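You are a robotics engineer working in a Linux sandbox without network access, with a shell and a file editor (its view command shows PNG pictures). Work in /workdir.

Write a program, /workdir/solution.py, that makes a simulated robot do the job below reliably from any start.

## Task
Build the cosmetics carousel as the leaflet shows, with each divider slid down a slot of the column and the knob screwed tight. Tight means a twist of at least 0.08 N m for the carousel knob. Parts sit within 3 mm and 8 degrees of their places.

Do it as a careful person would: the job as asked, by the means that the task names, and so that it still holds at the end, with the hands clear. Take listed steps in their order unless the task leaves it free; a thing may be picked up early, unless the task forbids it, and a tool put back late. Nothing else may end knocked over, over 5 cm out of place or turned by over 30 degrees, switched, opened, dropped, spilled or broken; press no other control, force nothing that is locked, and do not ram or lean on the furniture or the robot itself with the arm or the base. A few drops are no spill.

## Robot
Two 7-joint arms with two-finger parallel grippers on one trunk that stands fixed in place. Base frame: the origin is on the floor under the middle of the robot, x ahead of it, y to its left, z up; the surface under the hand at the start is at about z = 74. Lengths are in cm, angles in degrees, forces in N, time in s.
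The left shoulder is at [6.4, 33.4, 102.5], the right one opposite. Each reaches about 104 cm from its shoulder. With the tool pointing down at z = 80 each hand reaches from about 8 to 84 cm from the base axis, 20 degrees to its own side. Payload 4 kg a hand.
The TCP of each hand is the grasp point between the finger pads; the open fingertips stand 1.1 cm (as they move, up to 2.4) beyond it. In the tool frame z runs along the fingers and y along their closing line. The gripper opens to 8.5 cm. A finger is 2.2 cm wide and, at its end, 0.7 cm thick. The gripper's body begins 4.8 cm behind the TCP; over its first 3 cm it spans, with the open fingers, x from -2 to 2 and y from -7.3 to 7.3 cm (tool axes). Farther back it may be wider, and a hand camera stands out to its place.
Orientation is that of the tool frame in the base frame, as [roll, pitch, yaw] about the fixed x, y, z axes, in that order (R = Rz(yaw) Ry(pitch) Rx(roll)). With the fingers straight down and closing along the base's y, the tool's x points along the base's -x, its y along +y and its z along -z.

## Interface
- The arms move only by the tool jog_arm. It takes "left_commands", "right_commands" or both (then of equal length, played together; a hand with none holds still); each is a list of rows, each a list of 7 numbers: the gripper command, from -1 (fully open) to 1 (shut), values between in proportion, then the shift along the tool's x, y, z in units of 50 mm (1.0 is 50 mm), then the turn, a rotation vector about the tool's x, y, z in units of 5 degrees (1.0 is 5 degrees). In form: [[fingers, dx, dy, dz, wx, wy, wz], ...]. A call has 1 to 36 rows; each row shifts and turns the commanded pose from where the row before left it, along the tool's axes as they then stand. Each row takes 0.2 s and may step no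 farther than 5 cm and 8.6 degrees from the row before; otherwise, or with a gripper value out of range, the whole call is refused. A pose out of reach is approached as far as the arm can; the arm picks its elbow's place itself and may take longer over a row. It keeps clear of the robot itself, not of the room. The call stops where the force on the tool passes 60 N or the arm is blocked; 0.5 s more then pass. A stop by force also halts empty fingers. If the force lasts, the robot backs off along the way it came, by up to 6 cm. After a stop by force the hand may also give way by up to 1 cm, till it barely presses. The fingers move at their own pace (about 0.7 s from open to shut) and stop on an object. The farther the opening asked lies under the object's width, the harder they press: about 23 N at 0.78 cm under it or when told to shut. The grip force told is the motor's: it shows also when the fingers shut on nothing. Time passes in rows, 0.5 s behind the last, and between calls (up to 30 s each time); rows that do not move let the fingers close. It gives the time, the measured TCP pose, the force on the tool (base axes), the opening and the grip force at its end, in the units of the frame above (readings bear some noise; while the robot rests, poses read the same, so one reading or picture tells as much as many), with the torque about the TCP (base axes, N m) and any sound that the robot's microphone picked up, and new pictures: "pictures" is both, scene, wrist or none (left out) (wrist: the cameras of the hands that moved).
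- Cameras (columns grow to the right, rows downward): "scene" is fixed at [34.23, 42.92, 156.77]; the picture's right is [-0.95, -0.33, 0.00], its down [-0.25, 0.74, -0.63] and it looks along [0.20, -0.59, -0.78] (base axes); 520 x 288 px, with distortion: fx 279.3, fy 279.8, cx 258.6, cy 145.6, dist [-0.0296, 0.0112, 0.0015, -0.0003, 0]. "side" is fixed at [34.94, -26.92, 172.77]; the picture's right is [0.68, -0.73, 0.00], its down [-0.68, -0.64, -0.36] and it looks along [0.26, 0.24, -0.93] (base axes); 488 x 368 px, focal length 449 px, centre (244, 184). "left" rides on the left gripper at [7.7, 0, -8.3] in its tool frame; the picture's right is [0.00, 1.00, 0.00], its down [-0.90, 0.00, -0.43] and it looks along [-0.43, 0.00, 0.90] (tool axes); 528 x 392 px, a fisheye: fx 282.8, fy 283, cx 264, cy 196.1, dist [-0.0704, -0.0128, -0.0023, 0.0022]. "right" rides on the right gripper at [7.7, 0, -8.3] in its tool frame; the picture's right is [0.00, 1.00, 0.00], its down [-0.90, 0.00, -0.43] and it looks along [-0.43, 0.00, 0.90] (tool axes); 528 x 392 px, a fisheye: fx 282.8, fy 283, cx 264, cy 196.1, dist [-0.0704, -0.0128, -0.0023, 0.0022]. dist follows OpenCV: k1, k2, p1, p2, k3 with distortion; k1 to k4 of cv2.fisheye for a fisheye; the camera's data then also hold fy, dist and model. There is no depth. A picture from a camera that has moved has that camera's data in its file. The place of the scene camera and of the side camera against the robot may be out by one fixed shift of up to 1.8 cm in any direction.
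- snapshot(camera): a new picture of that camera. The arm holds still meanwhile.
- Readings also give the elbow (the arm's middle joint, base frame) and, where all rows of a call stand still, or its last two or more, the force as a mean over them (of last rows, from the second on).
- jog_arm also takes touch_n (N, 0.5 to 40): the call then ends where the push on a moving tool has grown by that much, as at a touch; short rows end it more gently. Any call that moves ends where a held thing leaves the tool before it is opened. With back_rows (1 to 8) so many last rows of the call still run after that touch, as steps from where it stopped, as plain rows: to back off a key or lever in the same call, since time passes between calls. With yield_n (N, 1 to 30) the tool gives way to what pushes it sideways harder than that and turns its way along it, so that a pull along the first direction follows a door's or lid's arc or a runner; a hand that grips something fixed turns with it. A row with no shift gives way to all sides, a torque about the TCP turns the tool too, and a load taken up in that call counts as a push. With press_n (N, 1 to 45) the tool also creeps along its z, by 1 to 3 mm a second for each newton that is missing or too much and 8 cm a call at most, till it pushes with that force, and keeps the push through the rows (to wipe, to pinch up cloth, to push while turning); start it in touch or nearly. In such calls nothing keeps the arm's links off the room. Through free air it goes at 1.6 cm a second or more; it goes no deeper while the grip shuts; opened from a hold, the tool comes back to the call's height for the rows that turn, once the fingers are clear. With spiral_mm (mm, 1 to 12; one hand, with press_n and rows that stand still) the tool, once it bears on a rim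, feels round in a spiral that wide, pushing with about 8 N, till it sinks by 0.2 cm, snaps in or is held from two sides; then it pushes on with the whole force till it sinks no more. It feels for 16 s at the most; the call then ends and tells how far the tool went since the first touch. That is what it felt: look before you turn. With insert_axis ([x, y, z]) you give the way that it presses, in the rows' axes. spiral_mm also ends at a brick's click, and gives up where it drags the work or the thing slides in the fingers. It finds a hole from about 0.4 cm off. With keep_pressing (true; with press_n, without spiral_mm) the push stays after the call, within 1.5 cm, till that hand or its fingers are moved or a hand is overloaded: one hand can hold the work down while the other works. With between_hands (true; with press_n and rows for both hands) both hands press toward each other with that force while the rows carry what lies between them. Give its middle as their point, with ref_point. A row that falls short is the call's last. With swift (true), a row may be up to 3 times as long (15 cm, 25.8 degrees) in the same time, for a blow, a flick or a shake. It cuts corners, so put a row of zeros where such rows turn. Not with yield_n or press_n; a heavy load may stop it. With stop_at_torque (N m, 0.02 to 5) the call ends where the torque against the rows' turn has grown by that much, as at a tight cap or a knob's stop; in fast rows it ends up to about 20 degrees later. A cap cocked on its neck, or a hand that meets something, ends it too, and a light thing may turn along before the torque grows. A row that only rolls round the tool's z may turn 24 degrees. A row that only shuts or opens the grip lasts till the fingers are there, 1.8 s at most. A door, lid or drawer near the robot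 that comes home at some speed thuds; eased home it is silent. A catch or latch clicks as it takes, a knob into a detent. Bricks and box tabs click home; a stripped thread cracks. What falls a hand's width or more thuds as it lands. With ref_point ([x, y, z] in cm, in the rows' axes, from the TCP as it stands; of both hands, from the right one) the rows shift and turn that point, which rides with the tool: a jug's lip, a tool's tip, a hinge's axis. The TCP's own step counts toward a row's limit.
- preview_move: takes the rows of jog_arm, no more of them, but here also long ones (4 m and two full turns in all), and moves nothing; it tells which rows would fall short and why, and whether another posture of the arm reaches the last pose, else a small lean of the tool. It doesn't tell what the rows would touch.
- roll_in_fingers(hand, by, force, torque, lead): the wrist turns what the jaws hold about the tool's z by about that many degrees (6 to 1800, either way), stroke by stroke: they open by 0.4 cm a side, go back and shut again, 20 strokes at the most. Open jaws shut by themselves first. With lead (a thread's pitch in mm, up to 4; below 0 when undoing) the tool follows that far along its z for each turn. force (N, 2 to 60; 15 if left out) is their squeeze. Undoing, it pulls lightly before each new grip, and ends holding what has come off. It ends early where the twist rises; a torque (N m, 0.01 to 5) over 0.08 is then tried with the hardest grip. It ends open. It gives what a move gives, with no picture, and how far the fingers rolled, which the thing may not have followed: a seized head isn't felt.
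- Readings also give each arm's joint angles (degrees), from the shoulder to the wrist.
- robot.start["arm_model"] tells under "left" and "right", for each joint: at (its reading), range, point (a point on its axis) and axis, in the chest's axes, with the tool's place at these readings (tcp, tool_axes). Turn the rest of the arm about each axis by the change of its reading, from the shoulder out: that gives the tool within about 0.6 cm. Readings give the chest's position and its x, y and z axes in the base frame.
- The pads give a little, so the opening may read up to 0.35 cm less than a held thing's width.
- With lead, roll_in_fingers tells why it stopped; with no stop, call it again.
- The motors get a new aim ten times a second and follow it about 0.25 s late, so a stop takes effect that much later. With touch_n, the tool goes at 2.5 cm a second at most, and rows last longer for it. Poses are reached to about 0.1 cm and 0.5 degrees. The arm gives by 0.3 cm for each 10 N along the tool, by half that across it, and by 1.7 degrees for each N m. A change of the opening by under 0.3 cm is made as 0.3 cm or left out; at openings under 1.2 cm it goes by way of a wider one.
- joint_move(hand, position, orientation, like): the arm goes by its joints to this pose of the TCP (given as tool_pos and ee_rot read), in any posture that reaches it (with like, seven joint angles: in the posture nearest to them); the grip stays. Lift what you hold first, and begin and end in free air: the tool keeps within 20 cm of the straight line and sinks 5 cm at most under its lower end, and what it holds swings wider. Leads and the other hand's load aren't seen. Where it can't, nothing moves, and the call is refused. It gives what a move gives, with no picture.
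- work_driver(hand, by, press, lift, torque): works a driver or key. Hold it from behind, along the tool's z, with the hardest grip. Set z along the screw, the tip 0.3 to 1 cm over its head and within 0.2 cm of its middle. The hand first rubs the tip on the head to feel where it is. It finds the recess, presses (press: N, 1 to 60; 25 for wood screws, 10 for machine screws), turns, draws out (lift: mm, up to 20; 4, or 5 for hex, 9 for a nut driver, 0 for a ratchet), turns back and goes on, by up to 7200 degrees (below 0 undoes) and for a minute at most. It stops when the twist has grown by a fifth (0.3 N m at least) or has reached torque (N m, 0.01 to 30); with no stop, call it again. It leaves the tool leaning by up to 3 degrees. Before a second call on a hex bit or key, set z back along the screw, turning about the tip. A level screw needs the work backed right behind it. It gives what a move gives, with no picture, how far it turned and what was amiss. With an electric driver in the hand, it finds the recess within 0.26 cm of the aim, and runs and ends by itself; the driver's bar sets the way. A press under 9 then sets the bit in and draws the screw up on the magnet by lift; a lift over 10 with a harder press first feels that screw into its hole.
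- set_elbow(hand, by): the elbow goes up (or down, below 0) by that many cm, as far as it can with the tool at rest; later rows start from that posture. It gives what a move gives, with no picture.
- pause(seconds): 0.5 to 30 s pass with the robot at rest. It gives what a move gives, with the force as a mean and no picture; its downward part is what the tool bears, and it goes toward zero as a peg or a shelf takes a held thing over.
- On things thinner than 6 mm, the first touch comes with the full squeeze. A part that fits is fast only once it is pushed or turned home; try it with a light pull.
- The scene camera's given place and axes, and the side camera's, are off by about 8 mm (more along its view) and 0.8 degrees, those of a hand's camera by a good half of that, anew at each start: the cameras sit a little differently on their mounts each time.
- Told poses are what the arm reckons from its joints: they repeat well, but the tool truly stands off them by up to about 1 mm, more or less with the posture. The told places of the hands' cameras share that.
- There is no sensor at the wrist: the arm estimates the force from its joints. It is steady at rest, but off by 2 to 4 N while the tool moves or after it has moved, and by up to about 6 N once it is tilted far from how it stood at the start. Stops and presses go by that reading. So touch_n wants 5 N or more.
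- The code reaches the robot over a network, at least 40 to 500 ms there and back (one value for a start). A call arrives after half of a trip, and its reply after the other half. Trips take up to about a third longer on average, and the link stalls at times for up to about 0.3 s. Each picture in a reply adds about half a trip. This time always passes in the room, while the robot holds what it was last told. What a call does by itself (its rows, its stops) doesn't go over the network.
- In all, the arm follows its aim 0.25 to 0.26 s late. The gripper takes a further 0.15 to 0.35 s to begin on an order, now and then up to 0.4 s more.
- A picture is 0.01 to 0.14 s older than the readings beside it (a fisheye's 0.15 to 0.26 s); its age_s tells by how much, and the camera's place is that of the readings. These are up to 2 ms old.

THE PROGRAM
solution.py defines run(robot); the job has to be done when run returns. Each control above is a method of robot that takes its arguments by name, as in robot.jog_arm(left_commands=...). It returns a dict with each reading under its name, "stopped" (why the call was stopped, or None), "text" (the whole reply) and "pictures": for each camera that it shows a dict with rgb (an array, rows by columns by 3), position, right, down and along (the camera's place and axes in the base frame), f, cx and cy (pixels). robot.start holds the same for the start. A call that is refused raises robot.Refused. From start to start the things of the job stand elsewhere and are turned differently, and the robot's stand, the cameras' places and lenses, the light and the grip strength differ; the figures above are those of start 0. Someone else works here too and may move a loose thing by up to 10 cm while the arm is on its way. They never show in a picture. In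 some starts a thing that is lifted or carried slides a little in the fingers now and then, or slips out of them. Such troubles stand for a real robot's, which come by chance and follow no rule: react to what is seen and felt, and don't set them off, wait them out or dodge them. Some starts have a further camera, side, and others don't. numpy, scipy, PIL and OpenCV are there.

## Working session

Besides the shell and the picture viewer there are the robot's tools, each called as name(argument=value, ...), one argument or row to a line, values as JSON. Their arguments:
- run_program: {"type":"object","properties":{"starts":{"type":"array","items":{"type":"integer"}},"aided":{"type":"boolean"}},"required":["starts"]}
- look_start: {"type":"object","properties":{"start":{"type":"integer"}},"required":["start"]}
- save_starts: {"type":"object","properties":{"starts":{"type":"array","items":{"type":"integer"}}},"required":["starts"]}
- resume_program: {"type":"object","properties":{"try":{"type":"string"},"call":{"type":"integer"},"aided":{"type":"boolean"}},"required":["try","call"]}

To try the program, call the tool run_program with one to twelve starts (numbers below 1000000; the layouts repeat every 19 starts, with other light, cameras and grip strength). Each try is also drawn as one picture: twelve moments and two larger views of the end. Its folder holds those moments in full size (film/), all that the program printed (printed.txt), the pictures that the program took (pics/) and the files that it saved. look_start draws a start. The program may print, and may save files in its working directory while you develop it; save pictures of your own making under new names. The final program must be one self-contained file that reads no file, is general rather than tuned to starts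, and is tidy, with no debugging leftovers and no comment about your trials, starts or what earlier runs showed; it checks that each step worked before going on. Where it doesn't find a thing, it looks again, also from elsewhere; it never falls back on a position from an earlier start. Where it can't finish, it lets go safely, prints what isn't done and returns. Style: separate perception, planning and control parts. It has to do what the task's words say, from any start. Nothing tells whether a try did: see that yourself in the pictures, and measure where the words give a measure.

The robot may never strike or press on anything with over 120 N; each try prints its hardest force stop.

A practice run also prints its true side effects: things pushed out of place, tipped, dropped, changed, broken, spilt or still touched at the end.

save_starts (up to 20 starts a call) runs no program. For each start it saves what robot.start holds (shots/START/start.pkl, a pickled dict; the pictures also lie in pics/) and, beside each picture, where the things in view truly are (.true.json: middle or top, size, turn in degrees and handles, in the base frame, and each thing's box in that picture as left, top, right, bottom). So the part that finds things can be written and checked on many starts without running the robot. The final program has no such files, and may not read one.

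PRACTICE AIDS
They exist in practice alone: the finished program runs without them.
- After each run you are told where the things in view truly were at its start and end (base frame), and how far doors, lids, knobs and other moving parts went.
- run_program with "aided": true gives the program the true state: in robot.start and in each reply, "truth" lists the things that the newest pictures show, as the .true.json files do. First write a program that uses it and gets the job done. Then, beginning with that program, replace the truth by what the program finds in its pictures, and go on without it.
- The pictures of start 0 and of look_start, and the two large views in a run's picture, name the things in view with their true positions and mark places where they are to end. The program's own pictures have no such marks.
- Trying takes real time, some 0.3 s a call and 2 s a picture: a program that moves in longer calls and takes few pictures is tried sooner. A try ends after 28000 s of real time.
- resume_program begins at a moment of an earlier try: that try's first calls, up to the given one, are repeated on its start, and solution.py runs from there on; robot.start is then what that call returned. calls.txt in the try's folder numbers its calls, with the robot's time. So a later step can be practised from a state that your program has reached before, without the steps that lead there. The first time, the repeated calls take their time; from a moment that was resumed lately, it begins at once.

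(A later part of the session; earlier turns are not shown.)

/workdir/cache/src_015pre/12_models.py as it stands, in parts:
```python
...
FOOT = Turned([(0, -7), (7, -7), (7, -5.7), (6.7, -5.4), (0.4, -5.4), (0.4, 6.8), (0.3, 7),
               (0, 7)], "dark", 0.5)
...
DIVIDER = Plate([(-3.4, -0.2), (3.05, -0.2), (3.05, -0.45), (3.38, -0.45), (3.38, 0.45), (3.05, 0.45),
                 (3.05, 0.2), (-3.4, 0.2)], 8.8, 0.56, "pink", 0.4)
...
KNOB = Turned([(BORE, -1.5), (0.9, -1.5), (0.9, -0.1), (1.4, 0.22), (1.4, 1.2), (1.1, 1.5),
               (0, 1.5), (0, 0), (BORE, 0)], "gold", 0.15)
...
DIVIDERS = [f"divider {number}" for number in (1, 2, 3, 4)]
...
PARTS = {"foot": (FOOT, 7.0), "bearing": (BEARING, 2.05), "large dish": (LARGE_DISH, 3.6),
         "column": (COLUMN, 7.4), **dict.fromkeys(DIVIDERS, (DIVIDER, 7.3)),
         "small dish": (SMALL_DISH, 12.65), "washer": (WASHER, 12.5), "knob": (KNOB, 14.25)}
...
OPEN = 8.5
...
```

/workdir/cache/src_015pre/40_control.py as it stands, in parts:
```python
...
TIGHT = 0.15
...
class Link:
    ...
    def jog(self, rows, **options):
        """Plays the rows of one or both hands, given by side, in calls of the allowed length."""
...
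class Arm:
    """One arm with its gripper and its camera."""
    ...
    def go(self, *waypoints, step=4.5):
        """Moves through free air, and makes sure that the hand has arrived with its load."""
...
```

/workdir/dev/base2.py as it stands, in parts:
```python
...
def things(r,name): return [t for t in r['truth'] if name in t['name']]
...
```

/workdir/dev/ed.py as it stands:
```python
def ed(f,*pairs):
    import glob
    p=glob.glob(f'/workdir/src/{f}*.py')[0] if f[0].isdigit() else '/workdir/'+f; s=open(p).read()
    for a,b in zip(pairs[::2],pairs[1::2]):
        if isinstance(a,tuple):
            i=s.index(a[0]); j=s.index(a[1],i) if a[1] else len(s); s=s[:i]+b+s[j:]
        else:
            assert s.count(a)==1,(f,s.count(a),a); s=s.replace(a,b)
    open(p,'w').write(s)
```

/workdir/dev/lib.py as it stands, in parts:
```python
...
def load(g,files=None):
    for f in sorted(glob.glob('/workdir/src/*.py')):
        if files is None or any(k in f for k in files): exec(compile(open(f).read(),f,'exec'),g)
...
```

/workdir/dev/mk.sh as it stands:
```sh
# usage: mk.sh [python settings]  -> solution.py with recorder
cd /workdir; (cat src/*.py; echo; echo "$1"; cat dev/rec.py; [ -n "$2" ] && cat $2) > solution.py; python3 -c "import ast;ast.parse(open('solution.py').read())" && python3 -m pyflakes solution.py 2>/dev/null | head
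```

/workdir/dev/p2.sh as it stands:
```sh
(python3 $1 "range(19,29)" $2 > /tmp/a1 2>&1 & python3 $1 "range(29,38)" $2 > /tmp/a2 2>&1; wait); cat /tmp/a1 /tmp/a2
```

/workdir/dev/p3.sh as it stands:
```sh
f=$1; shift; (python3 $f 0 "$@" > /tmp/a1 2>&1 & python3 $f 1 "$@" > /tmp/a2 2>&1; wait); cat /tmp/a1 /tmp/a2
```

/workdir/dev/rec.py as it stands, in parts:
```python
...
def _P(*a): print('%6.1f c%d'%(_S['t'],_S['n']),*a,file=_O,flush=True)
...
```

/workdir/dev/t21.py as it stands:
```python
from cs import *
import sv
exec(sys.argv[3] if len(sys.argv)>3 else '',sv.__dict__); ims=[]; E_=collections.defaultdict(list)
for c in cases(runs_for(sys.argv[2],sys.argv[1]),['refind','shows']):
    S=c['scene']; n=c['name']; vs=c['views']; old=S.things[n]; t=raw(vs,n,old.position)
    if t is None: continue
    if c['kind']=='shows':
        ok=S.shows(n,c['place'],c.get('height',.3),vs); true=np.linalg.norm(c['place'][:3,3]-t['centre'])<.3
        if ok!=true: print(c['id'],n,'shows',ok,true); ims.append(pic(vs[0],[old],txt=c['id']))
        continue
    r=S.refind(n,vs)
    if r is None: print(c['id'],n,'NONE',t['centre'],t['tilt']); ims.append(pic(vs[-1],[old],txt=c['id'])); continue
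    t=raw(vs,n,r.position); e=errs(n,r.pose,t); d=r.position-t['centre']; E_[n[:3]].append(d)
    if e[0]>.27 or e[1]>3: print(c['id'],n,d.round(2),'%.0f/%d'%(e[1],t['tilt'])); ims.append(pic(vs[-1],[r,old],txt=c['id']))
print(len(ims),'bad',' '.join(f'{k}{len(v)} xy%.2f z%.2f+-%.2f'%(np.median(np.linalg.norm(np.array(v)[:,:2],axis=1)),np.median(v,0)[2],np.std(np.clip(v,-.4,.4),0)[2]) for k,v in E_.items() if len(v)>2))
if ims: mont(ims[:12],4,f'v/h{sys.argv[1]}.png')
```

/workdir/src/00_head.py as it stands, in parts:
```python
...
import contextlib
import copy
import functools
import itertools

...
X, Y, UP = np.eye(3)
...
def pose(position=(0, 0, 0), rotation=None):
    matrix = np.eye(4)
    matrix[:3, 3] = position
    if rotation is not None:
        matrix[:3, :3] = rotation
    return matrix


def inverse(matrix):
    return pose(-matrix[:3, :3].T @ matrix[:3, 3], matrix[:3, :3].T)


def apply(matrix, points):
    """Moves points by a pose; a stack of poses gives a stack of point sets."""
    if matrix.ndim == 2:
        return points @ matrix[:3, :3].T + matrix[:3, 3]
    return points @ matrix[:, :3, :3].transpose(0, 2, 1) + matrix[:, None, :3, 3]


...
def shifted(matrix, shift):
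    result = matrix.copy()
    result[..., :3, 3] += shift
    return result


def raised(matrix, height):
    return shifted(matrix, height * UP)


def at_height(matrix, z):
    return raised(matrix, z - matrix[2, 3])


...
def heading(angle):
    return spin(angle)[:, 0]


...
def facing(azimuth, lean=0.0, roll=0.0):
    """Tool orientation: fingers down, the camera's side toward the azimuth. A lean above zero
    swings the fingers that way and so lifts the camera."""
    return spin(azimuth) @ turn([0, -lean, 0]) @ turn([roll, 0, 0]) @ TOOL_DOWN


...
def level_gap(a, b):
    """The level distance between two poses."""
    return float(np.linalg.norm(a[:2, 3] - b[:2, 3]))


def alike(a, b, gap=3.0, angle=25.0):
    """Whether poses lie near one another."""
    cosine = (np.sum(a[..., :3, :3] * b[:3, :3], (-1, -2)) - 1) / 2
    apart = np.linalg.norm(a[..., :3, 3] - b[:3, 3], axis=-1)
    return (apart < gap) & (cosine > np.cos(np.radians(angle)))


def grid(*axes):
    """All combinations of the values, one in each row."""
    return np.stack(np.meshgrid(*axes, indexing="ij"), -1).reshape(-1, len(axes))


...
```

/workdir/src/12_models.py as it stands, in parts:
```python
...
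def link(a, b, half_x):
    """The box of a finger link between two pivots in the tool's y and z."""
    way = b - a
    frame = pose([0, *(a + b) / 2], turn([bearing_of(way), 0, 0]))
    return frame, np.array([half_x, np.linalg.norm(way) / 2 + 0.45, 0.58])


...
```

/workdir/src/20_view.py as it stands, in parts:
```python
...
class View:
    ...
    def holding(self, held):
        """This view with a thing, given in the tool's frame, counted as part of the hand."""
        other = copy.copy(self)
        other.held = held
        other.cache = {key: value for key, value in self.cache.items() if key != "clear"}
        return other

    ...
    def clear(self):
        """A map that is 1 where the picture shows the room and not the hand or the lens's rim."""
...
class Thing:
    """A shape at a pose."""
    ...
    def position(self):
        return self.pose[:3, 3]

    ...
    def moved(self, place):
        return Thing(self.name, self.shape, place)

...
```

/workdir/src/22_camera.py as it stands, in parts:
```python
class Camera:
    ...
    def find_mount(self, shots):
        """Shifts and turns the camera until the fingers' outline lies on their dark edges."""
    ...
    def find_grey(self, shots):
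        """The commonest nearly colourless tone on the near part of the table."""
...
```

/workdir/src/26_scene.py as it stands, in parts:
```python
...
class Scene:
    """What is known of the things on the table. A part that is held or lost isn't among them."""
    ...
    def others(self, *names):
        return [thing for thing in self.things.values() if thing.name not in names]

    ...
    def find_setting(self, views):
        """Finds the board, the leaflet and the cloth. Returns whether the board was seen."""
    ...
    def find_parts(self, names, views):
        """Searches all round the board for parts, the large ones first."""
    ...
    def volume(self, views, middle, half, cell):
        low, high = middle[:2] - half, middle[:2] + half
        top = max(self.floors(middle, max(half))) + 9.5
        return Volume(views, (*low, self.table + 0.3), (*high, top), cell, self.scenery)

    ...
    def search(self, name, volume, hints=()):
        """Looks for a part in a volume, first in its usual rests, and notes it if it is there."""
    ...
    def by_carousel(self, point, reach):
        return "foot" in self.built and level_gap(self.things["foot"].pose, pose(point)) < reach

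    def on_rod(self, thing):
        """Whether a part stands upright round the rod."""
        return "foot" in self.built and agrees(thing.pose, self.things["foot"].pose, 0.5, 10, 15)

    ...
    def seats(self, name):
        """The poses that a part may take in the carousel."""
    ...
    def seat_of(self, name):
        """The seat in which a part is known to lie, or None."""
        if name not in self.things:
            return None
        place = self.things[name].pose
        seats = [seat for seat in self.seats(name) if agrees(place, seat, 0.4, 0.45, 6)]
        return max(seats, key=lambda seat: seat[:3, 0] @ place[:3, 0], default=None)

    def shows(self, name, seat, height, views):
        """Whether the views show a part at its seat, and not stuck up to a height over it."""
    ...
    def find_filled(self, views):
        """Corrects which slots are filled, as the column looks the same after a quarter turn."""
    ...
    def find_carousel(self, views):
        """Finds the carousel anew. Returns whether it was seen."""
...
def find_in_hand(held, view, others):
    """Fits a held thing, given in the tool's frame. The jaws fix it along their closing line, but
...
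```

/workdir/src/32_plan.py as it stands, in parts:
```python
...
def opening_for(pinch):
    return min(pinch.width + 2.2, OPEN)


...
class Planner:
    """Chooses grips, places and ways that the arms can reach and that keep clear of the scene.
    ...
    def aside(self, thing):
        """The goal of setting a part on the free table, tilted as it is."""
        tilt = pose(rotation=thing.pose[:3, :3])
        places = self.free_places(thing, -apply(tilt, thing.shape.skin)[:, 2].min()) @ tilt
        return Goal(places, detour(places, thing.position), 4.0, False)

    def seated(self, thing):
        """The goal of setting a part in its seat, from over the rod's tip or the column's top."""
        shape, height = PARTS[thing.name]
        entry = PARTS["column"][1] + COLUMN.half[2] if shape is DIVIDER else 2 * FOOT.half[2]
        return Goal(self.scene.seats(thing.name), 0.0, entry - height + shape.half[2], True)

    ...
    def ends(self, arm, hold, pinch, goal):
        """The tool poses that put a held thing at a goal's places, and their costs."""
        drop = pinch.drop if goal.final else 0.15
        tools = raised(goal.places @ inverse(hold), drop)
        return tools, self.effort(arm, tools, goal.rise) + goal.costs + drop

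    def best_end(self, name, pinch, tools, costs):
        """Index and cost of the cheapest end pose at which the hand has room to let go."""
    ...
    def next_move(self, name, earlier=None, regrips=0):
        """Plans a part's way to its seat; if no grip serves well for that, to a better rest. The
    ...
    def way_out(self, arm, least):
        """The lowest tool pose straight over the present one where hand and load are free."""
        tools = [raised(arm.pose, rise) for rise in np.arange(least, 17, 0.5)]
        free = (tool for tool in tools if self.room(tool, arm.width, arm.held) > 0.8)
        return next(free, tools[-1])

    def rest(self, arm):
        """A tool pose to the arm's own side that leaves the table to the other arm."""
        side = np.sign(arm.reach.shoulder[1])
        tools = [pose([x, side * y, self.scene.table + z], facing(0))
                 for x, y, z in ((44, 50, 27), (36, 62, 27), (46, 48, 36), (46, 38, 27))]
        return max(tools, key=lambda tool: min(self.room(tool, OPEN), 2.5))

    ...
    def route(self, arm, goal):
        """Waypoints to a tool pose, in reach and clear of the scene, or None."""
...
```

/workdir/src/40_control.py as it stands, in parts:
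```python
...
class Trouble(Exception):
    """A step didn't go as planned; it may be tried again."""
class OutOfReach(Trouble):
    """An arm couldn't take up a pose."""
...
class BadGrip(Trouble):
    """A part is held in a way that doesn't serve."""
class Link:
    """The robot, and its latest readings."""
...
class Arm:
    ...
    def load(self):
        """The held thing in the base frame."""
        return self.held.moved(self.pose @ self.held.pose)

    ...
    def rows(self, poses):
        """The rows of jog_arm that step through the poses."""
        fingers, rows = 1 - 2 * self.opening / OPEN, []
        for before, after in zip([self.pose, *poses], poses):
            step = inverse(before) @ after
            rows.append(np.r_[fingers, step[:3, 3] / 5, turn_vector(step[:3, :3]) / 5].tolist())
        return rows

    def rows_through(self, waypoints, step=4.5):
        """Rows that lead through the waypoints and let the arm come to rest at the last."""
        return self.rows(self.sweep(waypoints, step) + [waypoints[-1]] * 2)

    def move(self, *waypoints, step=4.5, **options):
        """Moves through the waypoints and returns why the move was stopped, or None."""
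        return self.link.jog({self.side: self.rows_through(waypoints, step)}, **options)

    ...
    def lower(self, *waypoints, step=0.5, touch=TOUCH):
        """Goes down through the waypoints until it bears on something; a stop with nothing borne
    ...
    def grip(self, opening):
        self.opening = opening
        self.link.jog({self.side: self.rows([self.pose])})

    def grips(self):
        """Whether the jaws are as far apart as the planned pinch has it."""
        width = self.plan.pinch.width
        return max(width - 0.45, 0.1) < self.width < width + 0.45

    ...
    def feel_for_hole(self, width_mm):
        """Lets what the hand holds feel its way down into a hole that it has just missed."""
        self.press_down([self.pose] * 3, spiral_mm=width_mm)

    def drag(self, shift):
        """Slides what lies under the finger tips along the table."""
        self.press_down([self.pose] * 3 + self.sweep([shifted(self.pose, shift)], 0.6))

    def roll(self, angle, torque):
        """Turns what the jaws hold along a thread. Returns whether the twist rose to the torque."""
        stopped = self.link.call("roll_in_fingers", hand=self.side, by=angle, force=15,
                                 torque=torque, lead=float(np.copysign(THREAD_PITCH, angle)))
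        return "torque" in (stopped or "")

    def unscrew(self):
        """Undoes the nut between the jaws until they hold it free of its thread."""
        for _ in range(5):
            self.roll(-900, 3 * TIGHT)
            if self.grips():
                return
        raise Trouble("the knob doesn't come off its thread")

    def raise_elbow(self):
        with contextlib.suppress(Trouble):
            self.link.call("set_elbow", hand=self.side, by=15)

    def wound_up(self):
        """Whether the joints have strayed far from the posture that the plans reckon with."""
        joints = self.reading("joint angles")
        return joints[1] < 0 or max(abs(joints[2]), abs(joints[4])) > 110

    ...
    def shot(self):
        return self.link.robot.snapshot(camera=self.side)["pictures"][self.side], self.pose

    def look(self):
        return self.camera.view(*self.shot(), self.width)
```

```bash
cd /workdir && cat > src/50_job.py <<'EOF'
# ==================================================================================================
# The job
# ==================================================================================================

PATIENCE = 14  # so many troubles, or regrips, are borne with each part


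@dataclasses.dataclass
class Record:
    """What has happened with one part so far."""

    last_seen: np.ndarray = None
    regrips: int = 0  # times that it was set down on the table
    fumbles: int = 0  # grips in a row that didn't get it
    stuck: int = 0  # times that no grip was found
    misses: int = 0  # times that it didn't go where it was to go
    troubles: int = 0


class Builder:
    """Builds the carousel part by part, looking before and after each step."""

    def __init__(self, robot):
        self.link = Link(robot)
        self.arms = [Arm(self.link, side) for side in ("left", "right")]
        self.scene = Scene()
        self.planner = Planner(self.scene, self.arms)
        self.records = {name: Record() for name in PARTS}
        self.tight = False

    # ------------------------------------------------------------------------------------- moving

    def travel(self, arm, tool):
        try:
            way = self.planner.route(arm, tool)
            if way is None:
                raise OutOfReach(arm, "has no free way to")
            arm.go(*way)
        except OutOfReach:
            self.planner.failed.append(tool)
            raise

    def park(self, arm):
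        place = self.planner.rest(arm)
        if level_gap(arm.pose, place) > 3:
            self.travel(arm, place)
            arm.raise_elbow()

    def unwind(self, arm):
        """Brings an arm, by its joints, into an easy posture high over the table."""
        arm.move(at_height(arm.pose, max(arm.pose[2, 3], self.scene.table + 28)))
        arm.unwind(pose([50, 0.7 * arm.reach.shoulder[1], self.scene.table + 33], facing(0)))

    def employ(self, arm):
        """Takes the other arm out of this one's way, and readies this one."""
        self.park(next(other for other in self.arms if other is not arm))
        if arm.wound_up():
            self.unwind(arm)

    # ------------------------------------------------------------------------------------ looking

    def look_from(self, arm, tool):
        self.travel(arm, tool)
        return arm.look()

    def look_at_hold(self, arm, tool=None):
        """Takes a view, from a tool pose if one is given, and sees how the part sits in the jaws."""
        view = arm.look() if tool is None else self.look_from(arm, tool)
        arm.held = find_in_hand(arm.held, view, self.scene.others())
        return view.holding(arm.held)

    def shot_pair(self, x, y, apart, z, lean):
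        """Brings the open hands to either side of a place, and returns a shot of each."""
        tools = [pose([x, y + sign * apart, z], facing(0, lean)) for sign in (1, -1)]
        self.link.jog({arm.side: arm.rows_through([tool]) for arm, tool in zip(self.arms, tools)})
        return [arm.shot() for arm in self.arms]

    def calibrated_views(self, pairs):
        views = []
        for arm, shots in zip(self.arms, zip(*pairs)):
            arm.camera.find_mount(shots)
            arm.camera.find_grey(shots[:2])
            views += [arm.camera.view(*shot) for shot in shots]
        return views

    def survey(self):
        """Finds the board from near the robot, then everything else from over the board."""
        pairs, height = [[arm.camera.first_shot for arm in self.arms]], self.scene.table + 27
        for arm in self.arms:
            arm.raise_elbow()
        for x, apart, lean in ((47, 14, 20), (54, 12, 30), (58, 30, 30)):
            pairs.append(self.shot_pair(x, 0, apart, height, lean))
            if self.scene.find_setting(self.calibrated_views(pairs)):
                break
        else:
            raise Trouble("the parts board isn't to be seen")
        x, y, _ = self.scene.things["board"].position
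        pairs.append(self.shot_pair(x - 3, y, 29, height - 1, 22))
        pairs.append(self.shot_pair(x, y, 12, height + 1, 28))
        views = self.calibrated_views(pairs)
        self.scene.find_setting(views)
        self.scene.find_parts(PARTS, views)

    def overview(self, points):
        """Views from over each of the points."""
        views = []
        for arm, tool in filter(None, map(self.planner.overlook, points)):
            with contextlib.suppress(OutOfReach):
                self.employ(arm)
                arm.opening = OPEN
                views.append(self.look_from(arm, tool))
        return views

    def hunt(self, name):
        """Looks for a missing part round where it was last seen, then all over the table. Its fall
        may have moved the carousel."""
        scene, record = self.scene, self.records[name]
        middle, record.last_seen = record.last_seen, None
        if middle is not None:
            views = self.overview(middle + [(0, 9, 0), (-8, 0, 0), (0, -9, 0)])
            if scene.by_carousel(middle, 18) and scene.find_carousel(views):
                scene.find_filled(views)
            scene.search(name, scene.volume(views, middle, (24, 24), 0.6), scene.seats(name)[:4])
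        if name not in scene.things:
            points = scene.things["board"].position + grid((-22, 0), (-32, -11, 11, 32), [0])
            scene.find_parts([name], self.overview(points))
        if name not in scene.things:
            raise Trouble(f"the {name} isn't to be found")

    def refind(self, name, views):
        self.records[name].last_seen = self.scene.things[name].position
        if not self.scene.refind(name, views):
            raise Trouble(f"the {name} isn't where it was")

    # --------------------------------------------------------------------------------- picking up

    def plan_move(self, name, earlier=None):
        record = self.records[name]
        plan = record.fumbles < 3 and self.planner.next_move(name, earlier, record.regrips)
        if not plan:
            self.dislodge(name)
            raise Trouble(f"there is no room or reach to grip the {name}")
        return plan

    def dislodge(self, name):
        """Looks anew at a part that can't be gripped, and drags it away if that didn't help."""
        record = self.records[name]
        way = (record.stuck or record.fumbles) and self.planner.drag(self.scene.things[name])
        record.stuck, record.fumbles = record.stuck + 1, 0
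        if way:
            arm, tool, shift = way
            self.employ(arm)
            arm.grip(0.3)
            self.travel(arm, raised(tool, 4))
            arm.lower(raised(tool, -0.8), step=0.4)
            arm.drag(shift)
            arm.move(raised(arm.pose, 5), step=2)
        record.last_seen = self.scene.things.pop(name).position
        self.hunt(name)

    def approach(self, name):
        """Looks closely at a part until the plan for it stands, and returns that."""
        plan = self.plan_move(name)
        for _ in range(3):
            arm, earlier = plan.arm, plan
            self.employ(arm)
            arm.opening = opening_for(plan.pinch)
            peeks = self.planner.peeks(arm, plan.tool, self.scene.things[name])
            self.refind(name, [self.look_from(arm, tool) for tool in peeks])
            plan = self.plan_move(name, earlier)
            if plan.arm is arm and alike(plan.tool, earlier.tool):
                return plan
        self.employ(plan.arm)
        self.travel(plan.arm, raised(plan.tool, 5))
        return plan

    def fetch(self, name):
        """Grips a part and lifts it clear."""
        plan, record = self.approach(name), self.records[name]
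        arm = plan.arm
        arm.plan, arm.opening = plan, opening_for(plan.pinch)
        arm.go(raised(plan.tool, 4), raised(plan.tool, 2), step=2)
        arrived = arm.lower(plan.tool) <= 0.35
        hold = shifted(plan.hold, apply(inverse(arm.pose), plan.tool[:3, 3]) * [1, 0, 1])
        if arrived:
            arm.grip(0)
        if not (arrived and arm.grips()):
            record.fumbles += 1
            self.planner.failed += [plan.tool] * (record.fumbles > 1)
            raise Trouble(f"the fingers {'missed' if arrived else 'ran into'} the {name}")
        record.fumbles = 0
        if name == "knob" and self.scene.on_rod(self.scene.things[name]):
            arm.unscrew()
        arm.held = self.scene.things.pop(name).moved(hold)
        arm.go(self.planner.way_out(arm, 1.5 if name == "foot" else 3.5), step=1.5)

    # ------------------------------------------------------------------------------------ placing

    def choose_end(self, arm, goal):
        """Which of a goal's places to take the held part to, and the tool pose there."""
        tools, costs = self.planner.ends(arm, arm.held.pose, arm.plan.pinch, goal)
        index, _ = self.planner.best_end(arm.held.name, arm.plan.pinch, tools, costs)
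        if index is None:
            raise BadGrip(f"the {arm.held.name} can't be put in place as it is held")
        return index, tools[index]

    def release(self, arm, place):
        """Lets go of the part, lifts the hand off it, and returns views of it."""
        thing, arm.held = arm.held.moved(place), None
        self.scene.things[thing.name] = thing
        arm.grip(opening_for(arm.plan.pinch))
        high, low = self.planner.peeks(arm, arm.pose, thing)
        arm.go(low, step=2)
        return [arm.look(), self.look_from(arm, high)]

    def set_down(self, arm, goal):
        """Puts the held part on the table, and sees how it lies."""
        name, record = arm.held.name, self.records[arm.held.name]
        self.look_at_hold(arm, raised(self.choose_end(arm, goal)[1], 2.5))
        index, end = self.choose_end(arm, goal)
        self.travel(arm, raised(end, 2))
        if arm.lower(end, step=0.4) > 0.7 and not record.misses:
            record.misses += 1
            raise Trouble(f"something is in the way of the {name}")
        record.regrips += 1
        self.refind(name, self.release(arm, goal.places[index]))

    def aim(self, arm):
        """Sights the held part and its way in. Returns its seat, and the pose above that at which
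        it starts to go in."""
        name, scene = arm.held.name, self.scene
        goal = self.planner.seated(arm.held)
        index, end = self.choose_end(arm, goal)
        marks, clearance = grid([0], [0], [0, -0.6, -1.2]), 1.3
        if name in DIVIDERS:
            marks, clearance = np.vstack([marks, grid([-1.8, 1.8], [-1.8, 1.8], [-2.0])]), 3.4
        tip = raised(scene.things["foot"].pose, FOOT.half[2])
        over = raised(end, goal.rise - arm.plan.pinch.drop + clearance)
        sights = self.planner.sights(arm, over, tip[:3, 3] + marks)
        if not scene.find_carousel([self.look_at_hold(arm, tool) for tool in sights]):
            sights = [shifted(over, (-2, y, 9)) for y in (-7, 7)]
            scene.find_carousel([self.look_at_hold(arm, tool) for tool in sights])
            raise Trouble("the carousel isn't to be seen")
        if level_gap(scene.things["foot"].pose, tip) > 1.5:
            raise Trouble("the carousel isn't where it was")
        seat = scene.seats(name)[index]
        return seat, raised(seat, goal.rise)

    def enter(self, arm, entry):
        """Starts the held part onto the rod or into its slot; after a miss it aims a bit aside."""
        name, misses = arm.held.name, self.records[arm.held.name].misses
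        depth, needed = (0.9, 0.3) if name == "knob" else (1.2, 0.6)
        aim = shifted(entry, 0.12 * min(misses, 1) * heading(137 * misses))
        over = raised(aim @ inverse(arm.held.pose), 1.4)
        arm.go(at_height(over, max(arm.pose[2, 3], over[2, 3])), over, step=2.5)
        self.look_at_hold(arm)
        tool = aim @ inverse(arm.held.pose)
        sunk = depth - arm.lower(raised(tool, 0.4), raised(tool, -depth), step=0.25)
        if sunk < needed + 0.08 and "dish" not in name:
            arm.feel_for_hole(5 if misses else 3)
        return self.is_in(arm, entry, needed)

    def is_in(self, arm, entry, depth):
        """Whether the held part's lower end is seen to be so far down the rod or the slot."""
        self.look_at_hold(arm)
        shape = arm.held.shape
        nose = np.array([3.2 if shape is DIVIDER else 0, 0, -shape.half[2]])
        way = apply(arm.load.pose, nose) - apply(entry, nose)
        return arm.grips() and way[2] < -depth and np.hypot(*way[:2]) < 0.55

    def slide_home(self, arm, seat, entry):
        """Takes a part that has entered down to its seat; one that sticks is left to slide."""
        way = arm.load.position[2] - seat[2, 3] - arm.plan.pinch.drop
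        return (way < 0.15 or arm.lower(raised(arm.pose, -way), touch=12.0) < 1
                or self.is_in(arm, entry, 0.6))

    def insert(self, arm):
        """Takes the held part to its seat, or screws it there, and sees whether it sits right."""
        name, screwed = arm.held.name, arm.held.shape is KNOB
        seat, entry = self.aim(arm)
        if not (self.enter(arm, entry) and (screwed or self.slide_home(arm, seat, entry))):
            self.records[name].misses += 1
            raise Trouble(f"the {name} didn't go in")
        self.tight = screwed and any(arm.roll(900, TIGHT) for _ in range(5))
        height = 0.7 if screwed else arm.load.position[2] - seat[2, 3]
        views = self.release(arm, seat)
        if not self.scene.shows(name, seat, height, views):
            self.refind(name, views)
        if self.scene.seat_of(name) is None or screwed and not self.tight:
            raise Trouble(f"the {name} doesn't sit right")

    # ---------------------------------------------------------------------------------- the whole

    def advance(self, name):
        """Takes the next step with a part, and notes it as built in once it is seen in its seat."""
        arm = next((arm for arm in self.arms if arm.held), None)
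        if arm is None and name not in self.scene.things:
            self.hunt(name)
        elif arm is None:
            self.fetch(name)
        elif arm.plan.goal.final:
            self.insert(arm)
        else:
            self.set_down(arm, arm.plan.goal)
        seat = self.scene.seat_of(name)
        ready = {"foot": self.records[name].regrips > 0, "knob": self.tight}.get(name, True)
        if seat is not None and ready:
            self.scene.things[name].pose = seat
            self.scene.built.append(name)

    def regain(self, trouble):
        """After a trouble: notes what has left the hands, and lifts the hands clear."""
        for arm in self.arms:
            if arm.held and not arm.grips():
                self.records[arm.held.name].last_seen, arm.held = arm.load.position, None
            if arm.held and isinstance(trouble, BadGrip):
                arm.plan = arm.plan._replace(goal=self.planner.aside(arm.load))
            if not arm.held and arm.opening == 0:
                arm.grip(opening_for(arm.plan.pinch))
            arm.move(self.planner.way_out(arm, 0), step=1.5)
        if isinstance(trouble, OutOfReach):
            self.unwind(trouble.arm)

    def missing(self):
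        return [name for name in PARTS if name not in self.scene.built]

    def next_part(self):
        """The next part in the leaflet's order; among the dividers, one that isn't stuck."""
        missing = self.missing()
        peers = [name for name in missing if PARTS[name] == PARTS[missing[0]]]
        return min(peers, key=lambda name: self.records[name].stuck)

    def build(self):
        """Works on the parts until all are built in."""
        while self.missing():
            name = self.next_part()
            record = self.records[name]
            try:
                self.advance(name)
            except Trouble as trouble:
                record.troubles += 1
                with contextlib.suppress(Trouble):
                    self.regain(trouble)
                if record.troubles > PATIENCE:
                    raise
            if record.regrips > PATIENCE:
                raise Trouble(f"no grip was found that seats the {name}")

    def let_go(self, arm):
        """Puts the held part on the free table or, failing that, on whatever is under it."""
        with contextlib.suppress(Trouble):
            self.set_down(arm, self.planner.aside(arm.load))
        if arm.held:
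            arm.lower(at_height(arm.pose, self.scene.table + 2))
            arm.held = None
            arm.grip(opening_for(arm.plan.pinch))
            arm.move(self.planner.way_out(arm, 5), step=2)

    def finish(self):
        """Puts down whatever is still held, and takes the hands clear."""
        for arm in self.arms:
            with contextlib.suppress(Trouble):
                if arm.held:
                    self.let_go(arm)
                self.park(arm)


def run(robot):
    builder = Builder(robot)
    try:
        builder.survey()
        builder.build()
    except Trouble as trouble:
        print(f"Not done: {', '.join(builder.missing())} ({trouble}).")
    else:
        print("The carousel is built and its knob is tight.")
    finally:
        builder.finish()
EOF
sed -i 's/^import copy$/import copy\nimport dataclasses/' src/00_head.py
sed -i 's/"""Takes a view, from a tool pose if one is given, and sees how the part sits in the jaws."""/"""Takes a view, from a tool pose if one is given, and sees how the part is held."""/' src/50_job.py
awk 'length>100{print FILENAME":"FNR": "$0}' src/*.py; cat src/*.py | wc; cat > dev/unused.py <<'EOF'
import ast,glob,re,collections,builtins
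s=''.join(open(f).read() for f in sorted(glob.glob('/workdir/src/*.py'))); t=ast.parse(s)
used=collections.Counter(n.id for n in ast.walk(t) if isinstance(n,ast.Name) and isinstance(n.ctx,ast.Load))+collections.Counter(n.attr for n in ast.walk(t) if isinstance(n,ast.Attribute) and isinstance(n.ctx,ast.Load))
defs={n.name for n in ast.walk(t) if isinstance(n,(ast.FunctionDef,ast.ClassDef))}|{n.id for n in ast.walk(t) if isinstance(n,ast.Name) and isinstance(n.ctx,ast.Store)}|{n.arg for n in ast.walk(t) if isinstance(n,ast.arg)}|{n.attr for n in ast.walk(t) if isinstance(n,ast.Attribute) and isinstance(n.ctx,ast.Store)}|{(a.asname or a.name) for n in ast.walk(t) if isinstance(n,(ast.Import,ast.ImportFrom)) for a in n.names}|{n.name for n in ast.walk(t) if isinstance(n,ast.ExceptHandler)}
print('unused',[d for d in defs if d and not used[d]])
print('undefined',{n.id for n in ast.walk(t) if isinstance(n,ast.Name) and n.id not in defs and not hasattr(builtins,n.id)})
print('attrs',{n.attr for n in ast.walk(t) if isinstance(n,ast.Attribute) and n.attr not in defs and not (isinstance(n.value,ast.Name) and n.value.id in('np','cv2','ndimage','itertools','functools'))})
for m in re.finditer(r'\n{4,}|[^\n]\n\n?(class|def|@functools)',s): print('spacing',repr(s[m.start()-20:m.end()+20]))
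EOF
python3 dev/unused.py
```

```text
   2245   13031  109293
unused ['_']
undefined set()
attrs {'any', '_replace', 'from_rotvec', 'max', 'tolist', 'uniform', 'as_euler', 'snapshot', 'pop', 'normal', 'argmin', 'as_matrix', 'default_rng', 'solve', 'mean', 'astype', 'accumulate', 'Refused', 'sum', 'sort', 'join', 'headings', 'as_rotvec', 'final', 'transpose', 'dataclass', 'from_euler', 'from_matrix', 'items', 'reshape', 'permutation', 'get', 'inv', 'T', 'namedtuple', 'norm', 'min', 'fromkeys', 'svd', 'append', 'suppress', 'argmax', 'ndim'}
spacing 'u_cache(maxsize=None)\ndef hand_skin(width):\n '
spacing 'u_cache(maxsize=None)\ndef halo(shape, gap):\n '
spacing 'dataclasses.dataclass\nclass Record:\n    """What'
```

```bash
cd /workdir && cat > /tmp/e9.py <<'EOF'
import sys; sys.path.insert(0,'dev')
from ed import ed
ed('50',
'''    def refind(self, name, views):
''','''    def lose(self, name):
        """Gives up what is known of a part, so that it is hunted for next."""
        self.records[name].last_seen = self.scene.things.pop(name).position

    def refind(self, name, views):
''',
'''        record.last_seen = self.scene.things.pop(name).position
        self.hunt(name)
''','''        self.lose(name)
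''',
'''"""Looks anew at a part that can't be gripped, and drags it away if that didn't help."""''','''"""Has a part that can't be gripped looked at anew; if that didn't help, drags it first."""''',
'''        """Grips a part and lifts it clear."""
        plan, record = self.approach(name), self.records[name]
''','''        """Grips a part and lifts it clear, unless a close look shows it in its seat."""
        plan, record = self.approach(name), self.records[name]
        if self.is_seated(name):
            return
''',
'''        arm.grip(opening_for(arm.plan.pinch))
        high, low = self.planner.peeks(arm, arm.pose, thing)
        arm.go(low, step=2)
        return [arm.look(), self.look_from(arm, high)]
''','''        try:
            arm.grip(opening_for(arm.plan.pinch))
            high, low = self.planner.peeks(arm, arm.pose, thing)
            arm.go(low, step=2)
            return [arm.look(), self.look_from(arm, high)]
        except Trouble:
            self.lose(thing.name)
            raise
''',
'''        if self.scene.seat_of(name) is None or screwed and not self.tight:
''','''        if not self.is_seated(name):
''',
'''    def advance(self, name):
        """Takes the next step with a part, and notes it as built in once it is seen in its seat."""
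''','''    def is_seated(self, name):
        """Whether a part was seen in its seat; the foot's is on the free table."""
        ready = {"foot": self.records[name].regrips > 0, "knob": self.tight}.get(name, True)
        return ready and self.scene.seat_of(name) is not None

    def advance(self, name):
        """Takes the next step with a part."""
''',
('        seat = self.scene.seat_of(name)\n        ready','\n    def regain'),'',
'''                if record.troubles > PATIENCE:
                    raise
            if record.regrips > PATIENCE:
''','''                if record.troubles > PATIENCE:
                    raise
            if self.is_seated(name):
                self.scene.things[name].pose = self.scene.seat_of(name)
                self.scene.built.append(name)
            elif record.regrips > PATIENCE:
''')
EOF
python3 /tmp/e9.py; python3 dev/unused.py | head -2; awk 'length>100{print FILENAME":"FNR": "$0}' src/*.py
cat > dev/drops2.py <<'EOF'
_go=Arm.go; _D={'n':collections.Counter(),'go':0,'rng':None,'at':1,'rolls':0}
def _dgo(a,*w,step=4.5):
    if _D['rng'] is None: _D['rng']=np.random.default_rng(int(a.camera.first_shot[0]['rgb'].sum()))
    _D['go']=_D['go']+1 if a.held else 0
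    if _D['go']==1: _D['at']=1 if _D['rng'].random()<.5 else 2
    if a.held and _D['go']==_D['at'] and a.plan.goal.final and _D['n'][a.held.name]<DROPS.get(a.held.name.split()[0],0):
        _D['n'][a.held.name]+=1; rows=a.rows_through(w,step); k=int(_D['rng'].integers(1 if _D['at']==1 else 0,min(7,len(rows)-1)))
        a.opening=min(a.width+1.2,OPEN)
        for r in rows[k:]: r[0]=1-2*a.opening/OPEN
        _P('INJECT DROP',a.held.name,_D['at'],k); a.link.jog({a.side:rows[:k+4]}); raise Trouble('dropped on purpose')
    return _go(a,*w,step=step)
Arm.go=_dgo
_roll=Arm.roll
def _droll(a,angle,torque):
    _D['rolls']+=1
    if 1<_D['rolls']<=5 and KNOBTEST: _P('INJECT no roll'); return False
    return _roll(a,angle,torque)
Arm.roll=_droll
_np=Builder.next_part
def _next(s):
    n=_np(s)
    if n==globals().get('STOP_AT'): raise _Stop
    return n
Builder.next_part=_next
_bld=Builder.build
def _build(s):
    while True:
        try: return _bld(s)
        except Trouble as t:
            n=_S['name']; _P('GAVE UP',n,t)
            if any(a.held for a in s.arms) or n in('foot','column','knob'): raise
            s.scene.things[n]=Thing(n,PARTS[n][0],pose([0,200,0])); s.scene.built.append(n)
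Builder.build=_build
EOF
(sh dev/p2.sh dev/t3.py; sh dev/p2.sh dev/p1.py) 2>&1 | cut -c1-150 | grep -vE "^[0-9]+ [0-9]+ footz [-0-9.]+ $"; sh dev/p3.sh dev/t21.py 013,014 | tail -20
```

```text
unused ['_']
undefined set()
27 19 footz 0.10 boa 0.31 0.12
29 35 footz -0.24 div 0.31 0.32
32 12 footz -0.06 kno 0.26 !!1.34 t143/73 y0
34 19 footz -0.08 div 0.33 0.01 | kno 0.35 !!0.24 t15/0 y0
0 4 colL -159/55>-90/-35 knoR 45/0>60/0
1 5 beaL 1/0>-15/0@45,21 colL -2/0>0/0 knoR 0/0>45/0
2 4 colL -19/12>0/12 knoR 0/0>45/0
3 4 colL -15/0>-90/0 knoR 0/12>75/12@42,23 knoR 62/0>45/0
4 4 colL -34/0>0/0 knoR 30/0>60/0
5 4 colL 35/12>-90/12 knoL -120/55>45/-35@41,-23 knoL -57/0>-45/0
6 4 colL -20/0>0/0 knoR 0/0>45/0
7 5 colL -32/-36>-135/55@41,-23 colL -45/0>-90/0 knoR 60/-12>15/-12@40,-23 knoR 15/0>45/0
8 4 colL -40/0>0/0 knoR 0/0>45/0
9 5 colL -27/0>-90/0 knoL -90/63>60/-27@50,-23 knoR -120/-45>105/45@52,22 knoL -15/0>-45/0
10 4 colL 0/24>-135/63@41,-21 colL -45/0>-90/0 knoR 60/0>45/0
11 4 colL 27/0>0/0 knoR 30/24>75/24@46,23 knoL -9/0>-45/0
12 3 colL -31/0>0/0 knoR 30/0>45/0
13 5 colL -53/12>-90/12 knoR 0/24>90/7@41,24 knoL 90/-45>-135/45@41,-23 knoL -60/0>-45/0
14 5 colL -17/24>0/24 knoR 75/-36>120/54@52,23 knoL 120/-45>-120/45@52,-22 knoR 11/0>45/0
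15 4 colL 32/0>-90/0 knoR 60/-25>15/-25@40,-23 knoR 16/0>45/0
16 4 colL 53/0>0/0 knoR 0/24>60/24@51,23 knoL -17/0>-45/0
17 4 colL 42/24>-90/24 knoR 0/0>45/0
18 4 colL -29/12>0/12 knoR 75/0>45/0
13_29/239 divider 4 [ 0.07 -0.    0.38] 0/90
13_43/154 divider 3 [0.01 0.05 0.36] 0/0
13_43/301 knob [-0.05 -0.02 -0.12] 3/70
3 bad foo6 xy0.05 z-0.03+-0.04 bea9 xy0.03 z0.06+-0.03 lar4 xy0.07 z-0.01+-0.01 col6 xy0.03 z-0.02+-0.06 div18 xy0.05 z0.03+-0.12 sma4 xy0.06 z0.07+-0.05 was4 xy0.08 z0.10+-0.02 kno12 xy0.05 z-0.06+-0.06
13_38/34 bearing [0.06 0.02 0.34] 0/0
13_38/52 bearing NONE [37.6, 12.0, 76.0] 0
13_38/64 bearing [0.06 0.09 0.33] 0/0
13_38/82 bearing [0.06 0.06 0.39] 0/0
13_38/88 bearing [0.06 0.07 0.37] 0/0
13_38/98 bearing [0.03 0.09 0.34] 0/0
13_38/116 bearing [0.05 0.05 0.4 ] 0/0
13_38/122 bearing [0.03 0.06 0.39] 0/0
13_47/144 divider 2 [0.18 0.03 0.36] 0/0
13_47/281 knob [ 0.01 -0.02  0.28] 6/180
14_40/236 divider 3 [-0.39  0.07 -0.55] 1/5
11 bad foo6 xy0.07 z0.04+-0.03 bea10 xy0.07 z0.34+-0.13 lar6 xy0.07 z0.05+-0.05 col4 xy0.03 z-0.01+-0.07 div29 xy0.09 z0.03+-0.12 sma4 xy0.04 z0.09+-0.03 was3 xy0.04 z-0.00+-0.04 kno8 xy0.04 z-0.02+-0.12
```

```bash
cd /workdir && sh dev/mk.sh "PATIENCE=10;DROPS=dict(divider=2);KNOBTEST=True" dev/drops2.py && python3 -c "import solution" ; rm -f out.txt cases.pkl log.pkl
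```

```text
(no output)
```

run_program(
  starts=[41,42],
  aided=true,
)

```text
start 41: the program ran to its end; ended at 1626 s after 669 calls; force stops 0; side effects: none; picture: runs/015_start41/film.png
truly, at the start (base frame, cm): thrust bearing middle [64.5, 34.5, 75.9], turned 90.0 degrees; large carousel dish middle [60.5, 20.5, 76.0], turned 90.0 degrees; slotted column middle [72.4, 29.1, 79.4], turned -15.0 degrees; pink divider middle [54.6, -15.0, 79.3], turned -180.0 degrees; pink divider middle [54.6, -21.0, 79.3], turned -180.0 degrees; pink divider middle [54.6, -27.0, 79.3], turned -180.0 degrees; pink divider middle [54.6, -33.0, 79.3], turned -180.0 degrees; small carousel dish middle [71.2, -15.3, 75.6], turned 74.0 degrees; carousel washer middle [66.5, -27.5, 75.9], turned 90.0 degrees; carousel knob middle [77.6, -26.9, 75.5], turned -119.0 degrees; carousel foot middle [59.0, 0.0, 81.9], turned 90.0 degrees; carousel parts board middle [61.5, 0.0, 75.3], turned -90.0 degrees
truly, at the end (base frame, cm): thrust bearing middle [39.0, -0.1, 76.0], turned -4.0 degrees; large carousel dish middle [39.0, -0.1, 77.6], turned 60.0 degrees; slotted column middle [39.1, 0.0, 81.4], turned -89.0 degrees; pink divider middle [39.0, 4.3, 81.3], turned 91.0 degrees; pink divider middle [34.7, -0.1, 81.3], turned -179.0 degrees; pink divider middle [43.5, 0.0, 81.3], turned 0.0 degrees; pink divider middle [39.1, -24.0, 74.3], turned 120.0 degrees; small carousel dish middle [39.1, 0.0, 86.6], turned 85.0 degrees; carousel washer middle [39.1, -0.1, 86.5], turned 135.0 degrees; carousel knob middle [39.1, 0.0, 88.3], turned 114.0 degrees; blue t-shirt middle [58.3, -60.5, 77.2], its own corners (two of the hem, then the upper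 outer ends) [[50.4, -61.0, 74.1], [57.6, -60.2, 74.1], [63.3, -70.4, 74.1], [52.8, -52.9, 74.1]], the middle of its top edge [66.7, -62.8, 74.5], 21% lying open
The carousel is built and its knob is tight.

start 42: the program ran to its end; ended at 1472 s after 566 calls; force stops 0; side effects: none; picture: runs/015_start42/film.png
truly, at the start (base frame, cm): thrust bearing middle [64.5, 39.5, 75.9], turned 90.0 degrees; large carousel dish middle [55.6, 23.9, 76.0], turned -89.0 degrees; slotted column middle [49.5, 40.6, 79.4], turned 146.0 degrees; pink divider middle [54.6, -10.0, 79.3], turned -180.0 degrees; pink divider middle [54.6, -16.0, 79.3], turned -180.0 degrees; pink divider middle [54.6, -22.0, 79.3], turned -180.0 degrees; pink divider middle [54.6, -28.0, 79.3], turned -180.0 degrees; small carousel dish middle [71.5, -11.2, 75.6], turned 168.0 degrees; carousel washer middle [66.5, -22.5, 75.9], turned 90.0 degrees; carousel knob middle [48.7, -3.7, 76.4], turned 154.0 degrees; carousel foot middle [59.0, 5.0, 81.9], turned 90.0 degrees; carousel parts board middle [61.5, 5.0, 75.3], turned -90.0 degrees
truly, at the end (base frame, cm): thrust bearing middle [37.7, 7.5, 76.0], turned -136.0 degrees; large carousel dish middle [37.7, 7.4, 77.6], turned 26.0 degrees; slotted column middle [37.6, 7.4, 81.4], turned -33.0 degrees; pink divider middle [44.6, -5.9, 74.8], turned -161.0 degrees; pink divider middle [40.1, 11.0, 81.3], turned 56.0 degrees; pink divider middle [41.2, 5.0, 81.3], turned -33.0 degrees; pink divider middle [34.0, 9.8, 81.3], turned 146.0 degrees; small carousel dish middle [37.7, 7.4, 86.6], turned 8.0 degrees; carousel washer middle [37.6, 7.4, 86.5], turned -87.0 degrees; carousel knob middle [37.7, 7.4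, 88.3], turned -82.0 degrees; blue t-shirt middle [58.3, -55.5, 77.2], its own corners (two of the hem, then the upper outer ends) [[50.4, -56.0, 74.1], [57.6, -55.2, 74.1], [63.3, -65.4, 74.1], [52.8, -47.9, 74.1]], the middle of its top edge [66.7, -57.8, 74.5], 21% lying open
The carousel is built and its knob is tight.
```

```bash
cd /workdir; for r in 41 42; do echo; grep -E 'TROUBLE|CRASH|END|REFUSED|INJECT|GAVE|DRAG|=====' runs/015_start$r/out.txt | sed 's/TROUBLE/T/; s/the divider/D/; s/there is no room or reach to grip/noplan/' | grep -v 'on purpose' | cut -c8-100 | tr '\n' '|' | sed 's/  */ /g'; done; cat dev/l.sh
```

```text
c11 ===== foot real 104|c30 ===== bearing real 239|c52 ===== large dish real 311|c74 ===== column real 380|c96 ===== divider 1 real 466|c106 INJECT DROP divider 1 2 5|c122 INJECT DROP divider 1 1 4|c153 ===== divider 2 real 743|c161 INJECT DROP divider 2 2 4|c194 INJECT DROP divider 2 1 3|c229 ===== divider 3 real 1107|c236 INJECT DROP divider 3 1 3|c253 INJECT DROP divider 3 2 5|c303 ===== divider 4 real 1407|c313 INJECT DROP divider 4 2 5|c375 T the fingers missed D 4|c504 T the fingers missed D 4|c545 GAVE UP divider 4 no grip was found that seats D 4|c545 ===== small dish real 2234|c567 ===== washer real 2337|c589 ===== knob real 2435|c624 INJECT no roll|c624 INJECT no roll|c624 INJECT no roll|c624 INJECT no roll|c627 T the right arm has no free way to a pose|c646 T the right arm has no free way to a pose|c669 END real 4250|
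c11 ===== foot real 92|c30 ===== bearing real 216|c52 ===== large dish real 273|c74 ===== column real 340|c96 ===== divider 1 real 410|c106 INJECT DROP divider 1 2 3|c122 INJECT DROP divider 1 1 1|c153 ===== divider 2 real 644|c160 INJECT DROP divider 2 1 2|c177 T D 2 slipped out of the fingers|c193 INJECT DROP divider 2 1 3|c224 ===== divider 3 real 922|c231 INJECT DROP divider 3 1 3|c247 INJECT DROP divider 3 1 2|c278 ===== divider 4 real 1170|c288 INJECT DROP divider 4 2 3|c305 INJECT DROP divider 4 2 5|c314 T noplan D 4|c322 DRAG ('left', '[45.7 -2.37 79.56] [-90. -0. 0.]', array([-4. , -6.93, 0. ]))|c328 T noplan D 4|c336 DRAG ('left', '[45.46 -3.32 79.63] [-90. -0. 0.]', array([-4. , -6.93, 0. ]))|c342 T noplan D 4|c350 DRAG ('left', '[45.49 -3.37 79.56] [-90. -0. 0.]', array([-4. , -6.93, 0. ]))|c356 T noplan D 4|c364 DRAG ('left', '[45.49 -3.41 79.62] [-90. -0. 0.]', array([-0., -8., 0.]))|c370 T noplan D 4|c378 DRAG ('left', '[46.04 -5.76 79.58] [-90. -0. 0.]', array([-4. , -6.93, 0. ]))|c384 T noplan D 4|c392 DRAG ('left', '[46.12 -5.74 79.64] [-90. -0. 0.]', array([-4. , -6.93, 0. ]))|c398 T noplan D 4|c406 DRAG ('left', '[46.1 -5.72 79.58] [-90. -0. 0.]', array([-4. , -6.93, 0. ]))|c412 T noplan D 4|c420 DRAG ('left', '[46.11 -5.72 79.6 ] [-90. -0. 0.]', array([-4. , -6.93, 0. ]))|c426 T noplan D 4|c428 GAVE UP divider 4 noplan D 4|c428 ===== small dish real 1863|c452 ===== washer real 1970|c473 ===== knob real 2044|c478 T the right arm fell short of a pose|c500 INJECT no roll|c500 INJECT no roll|c500 INJECT no roll|c500 INJECT no roll|c503 T the right arm has no free way to a pose|c527 T the knob doesn't come off its thread|c539 T the left arm has no free way to a pose|c542 REFUSED joint_move it found no way there; nothing moved|c542 T the left arm has no free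 way to a pose|c565 END real 4234|# l.sh run from to : condensed log between call numbers
awk -v a=$2 -v b=$3 '{n=substr($2,2)+0; if(n>=a && n<=b) print}' runs/$1/out.txt | grep -vE "look #|${4:-. jog_ . [0-9]+  \[.*[^d]..........$}|lower left|rod True|aim seat|HUNT" | sed -E 's/^ *[0-9.]+ //; s/ +/ /g; s/\[ /[/g; s/ \]/]/g; s/, /,/g; s/stopped in row.*the force on the tool changed.*/TOUCH/; s/\{.touch_n.: 7.0\}/T/; s/\. jog_ //; s/ j \[[^]]*\]//; s/.insert_axis[^}]*\}//' | awk '{k=$1 $2; if($2=="id"){ if(k!=pk && last) print last; if(k!=pk||$3>bs){last=$0;bs=$3} } else {if(last)print last; last=""; print}; pk=k}' | cut -c1-170
```

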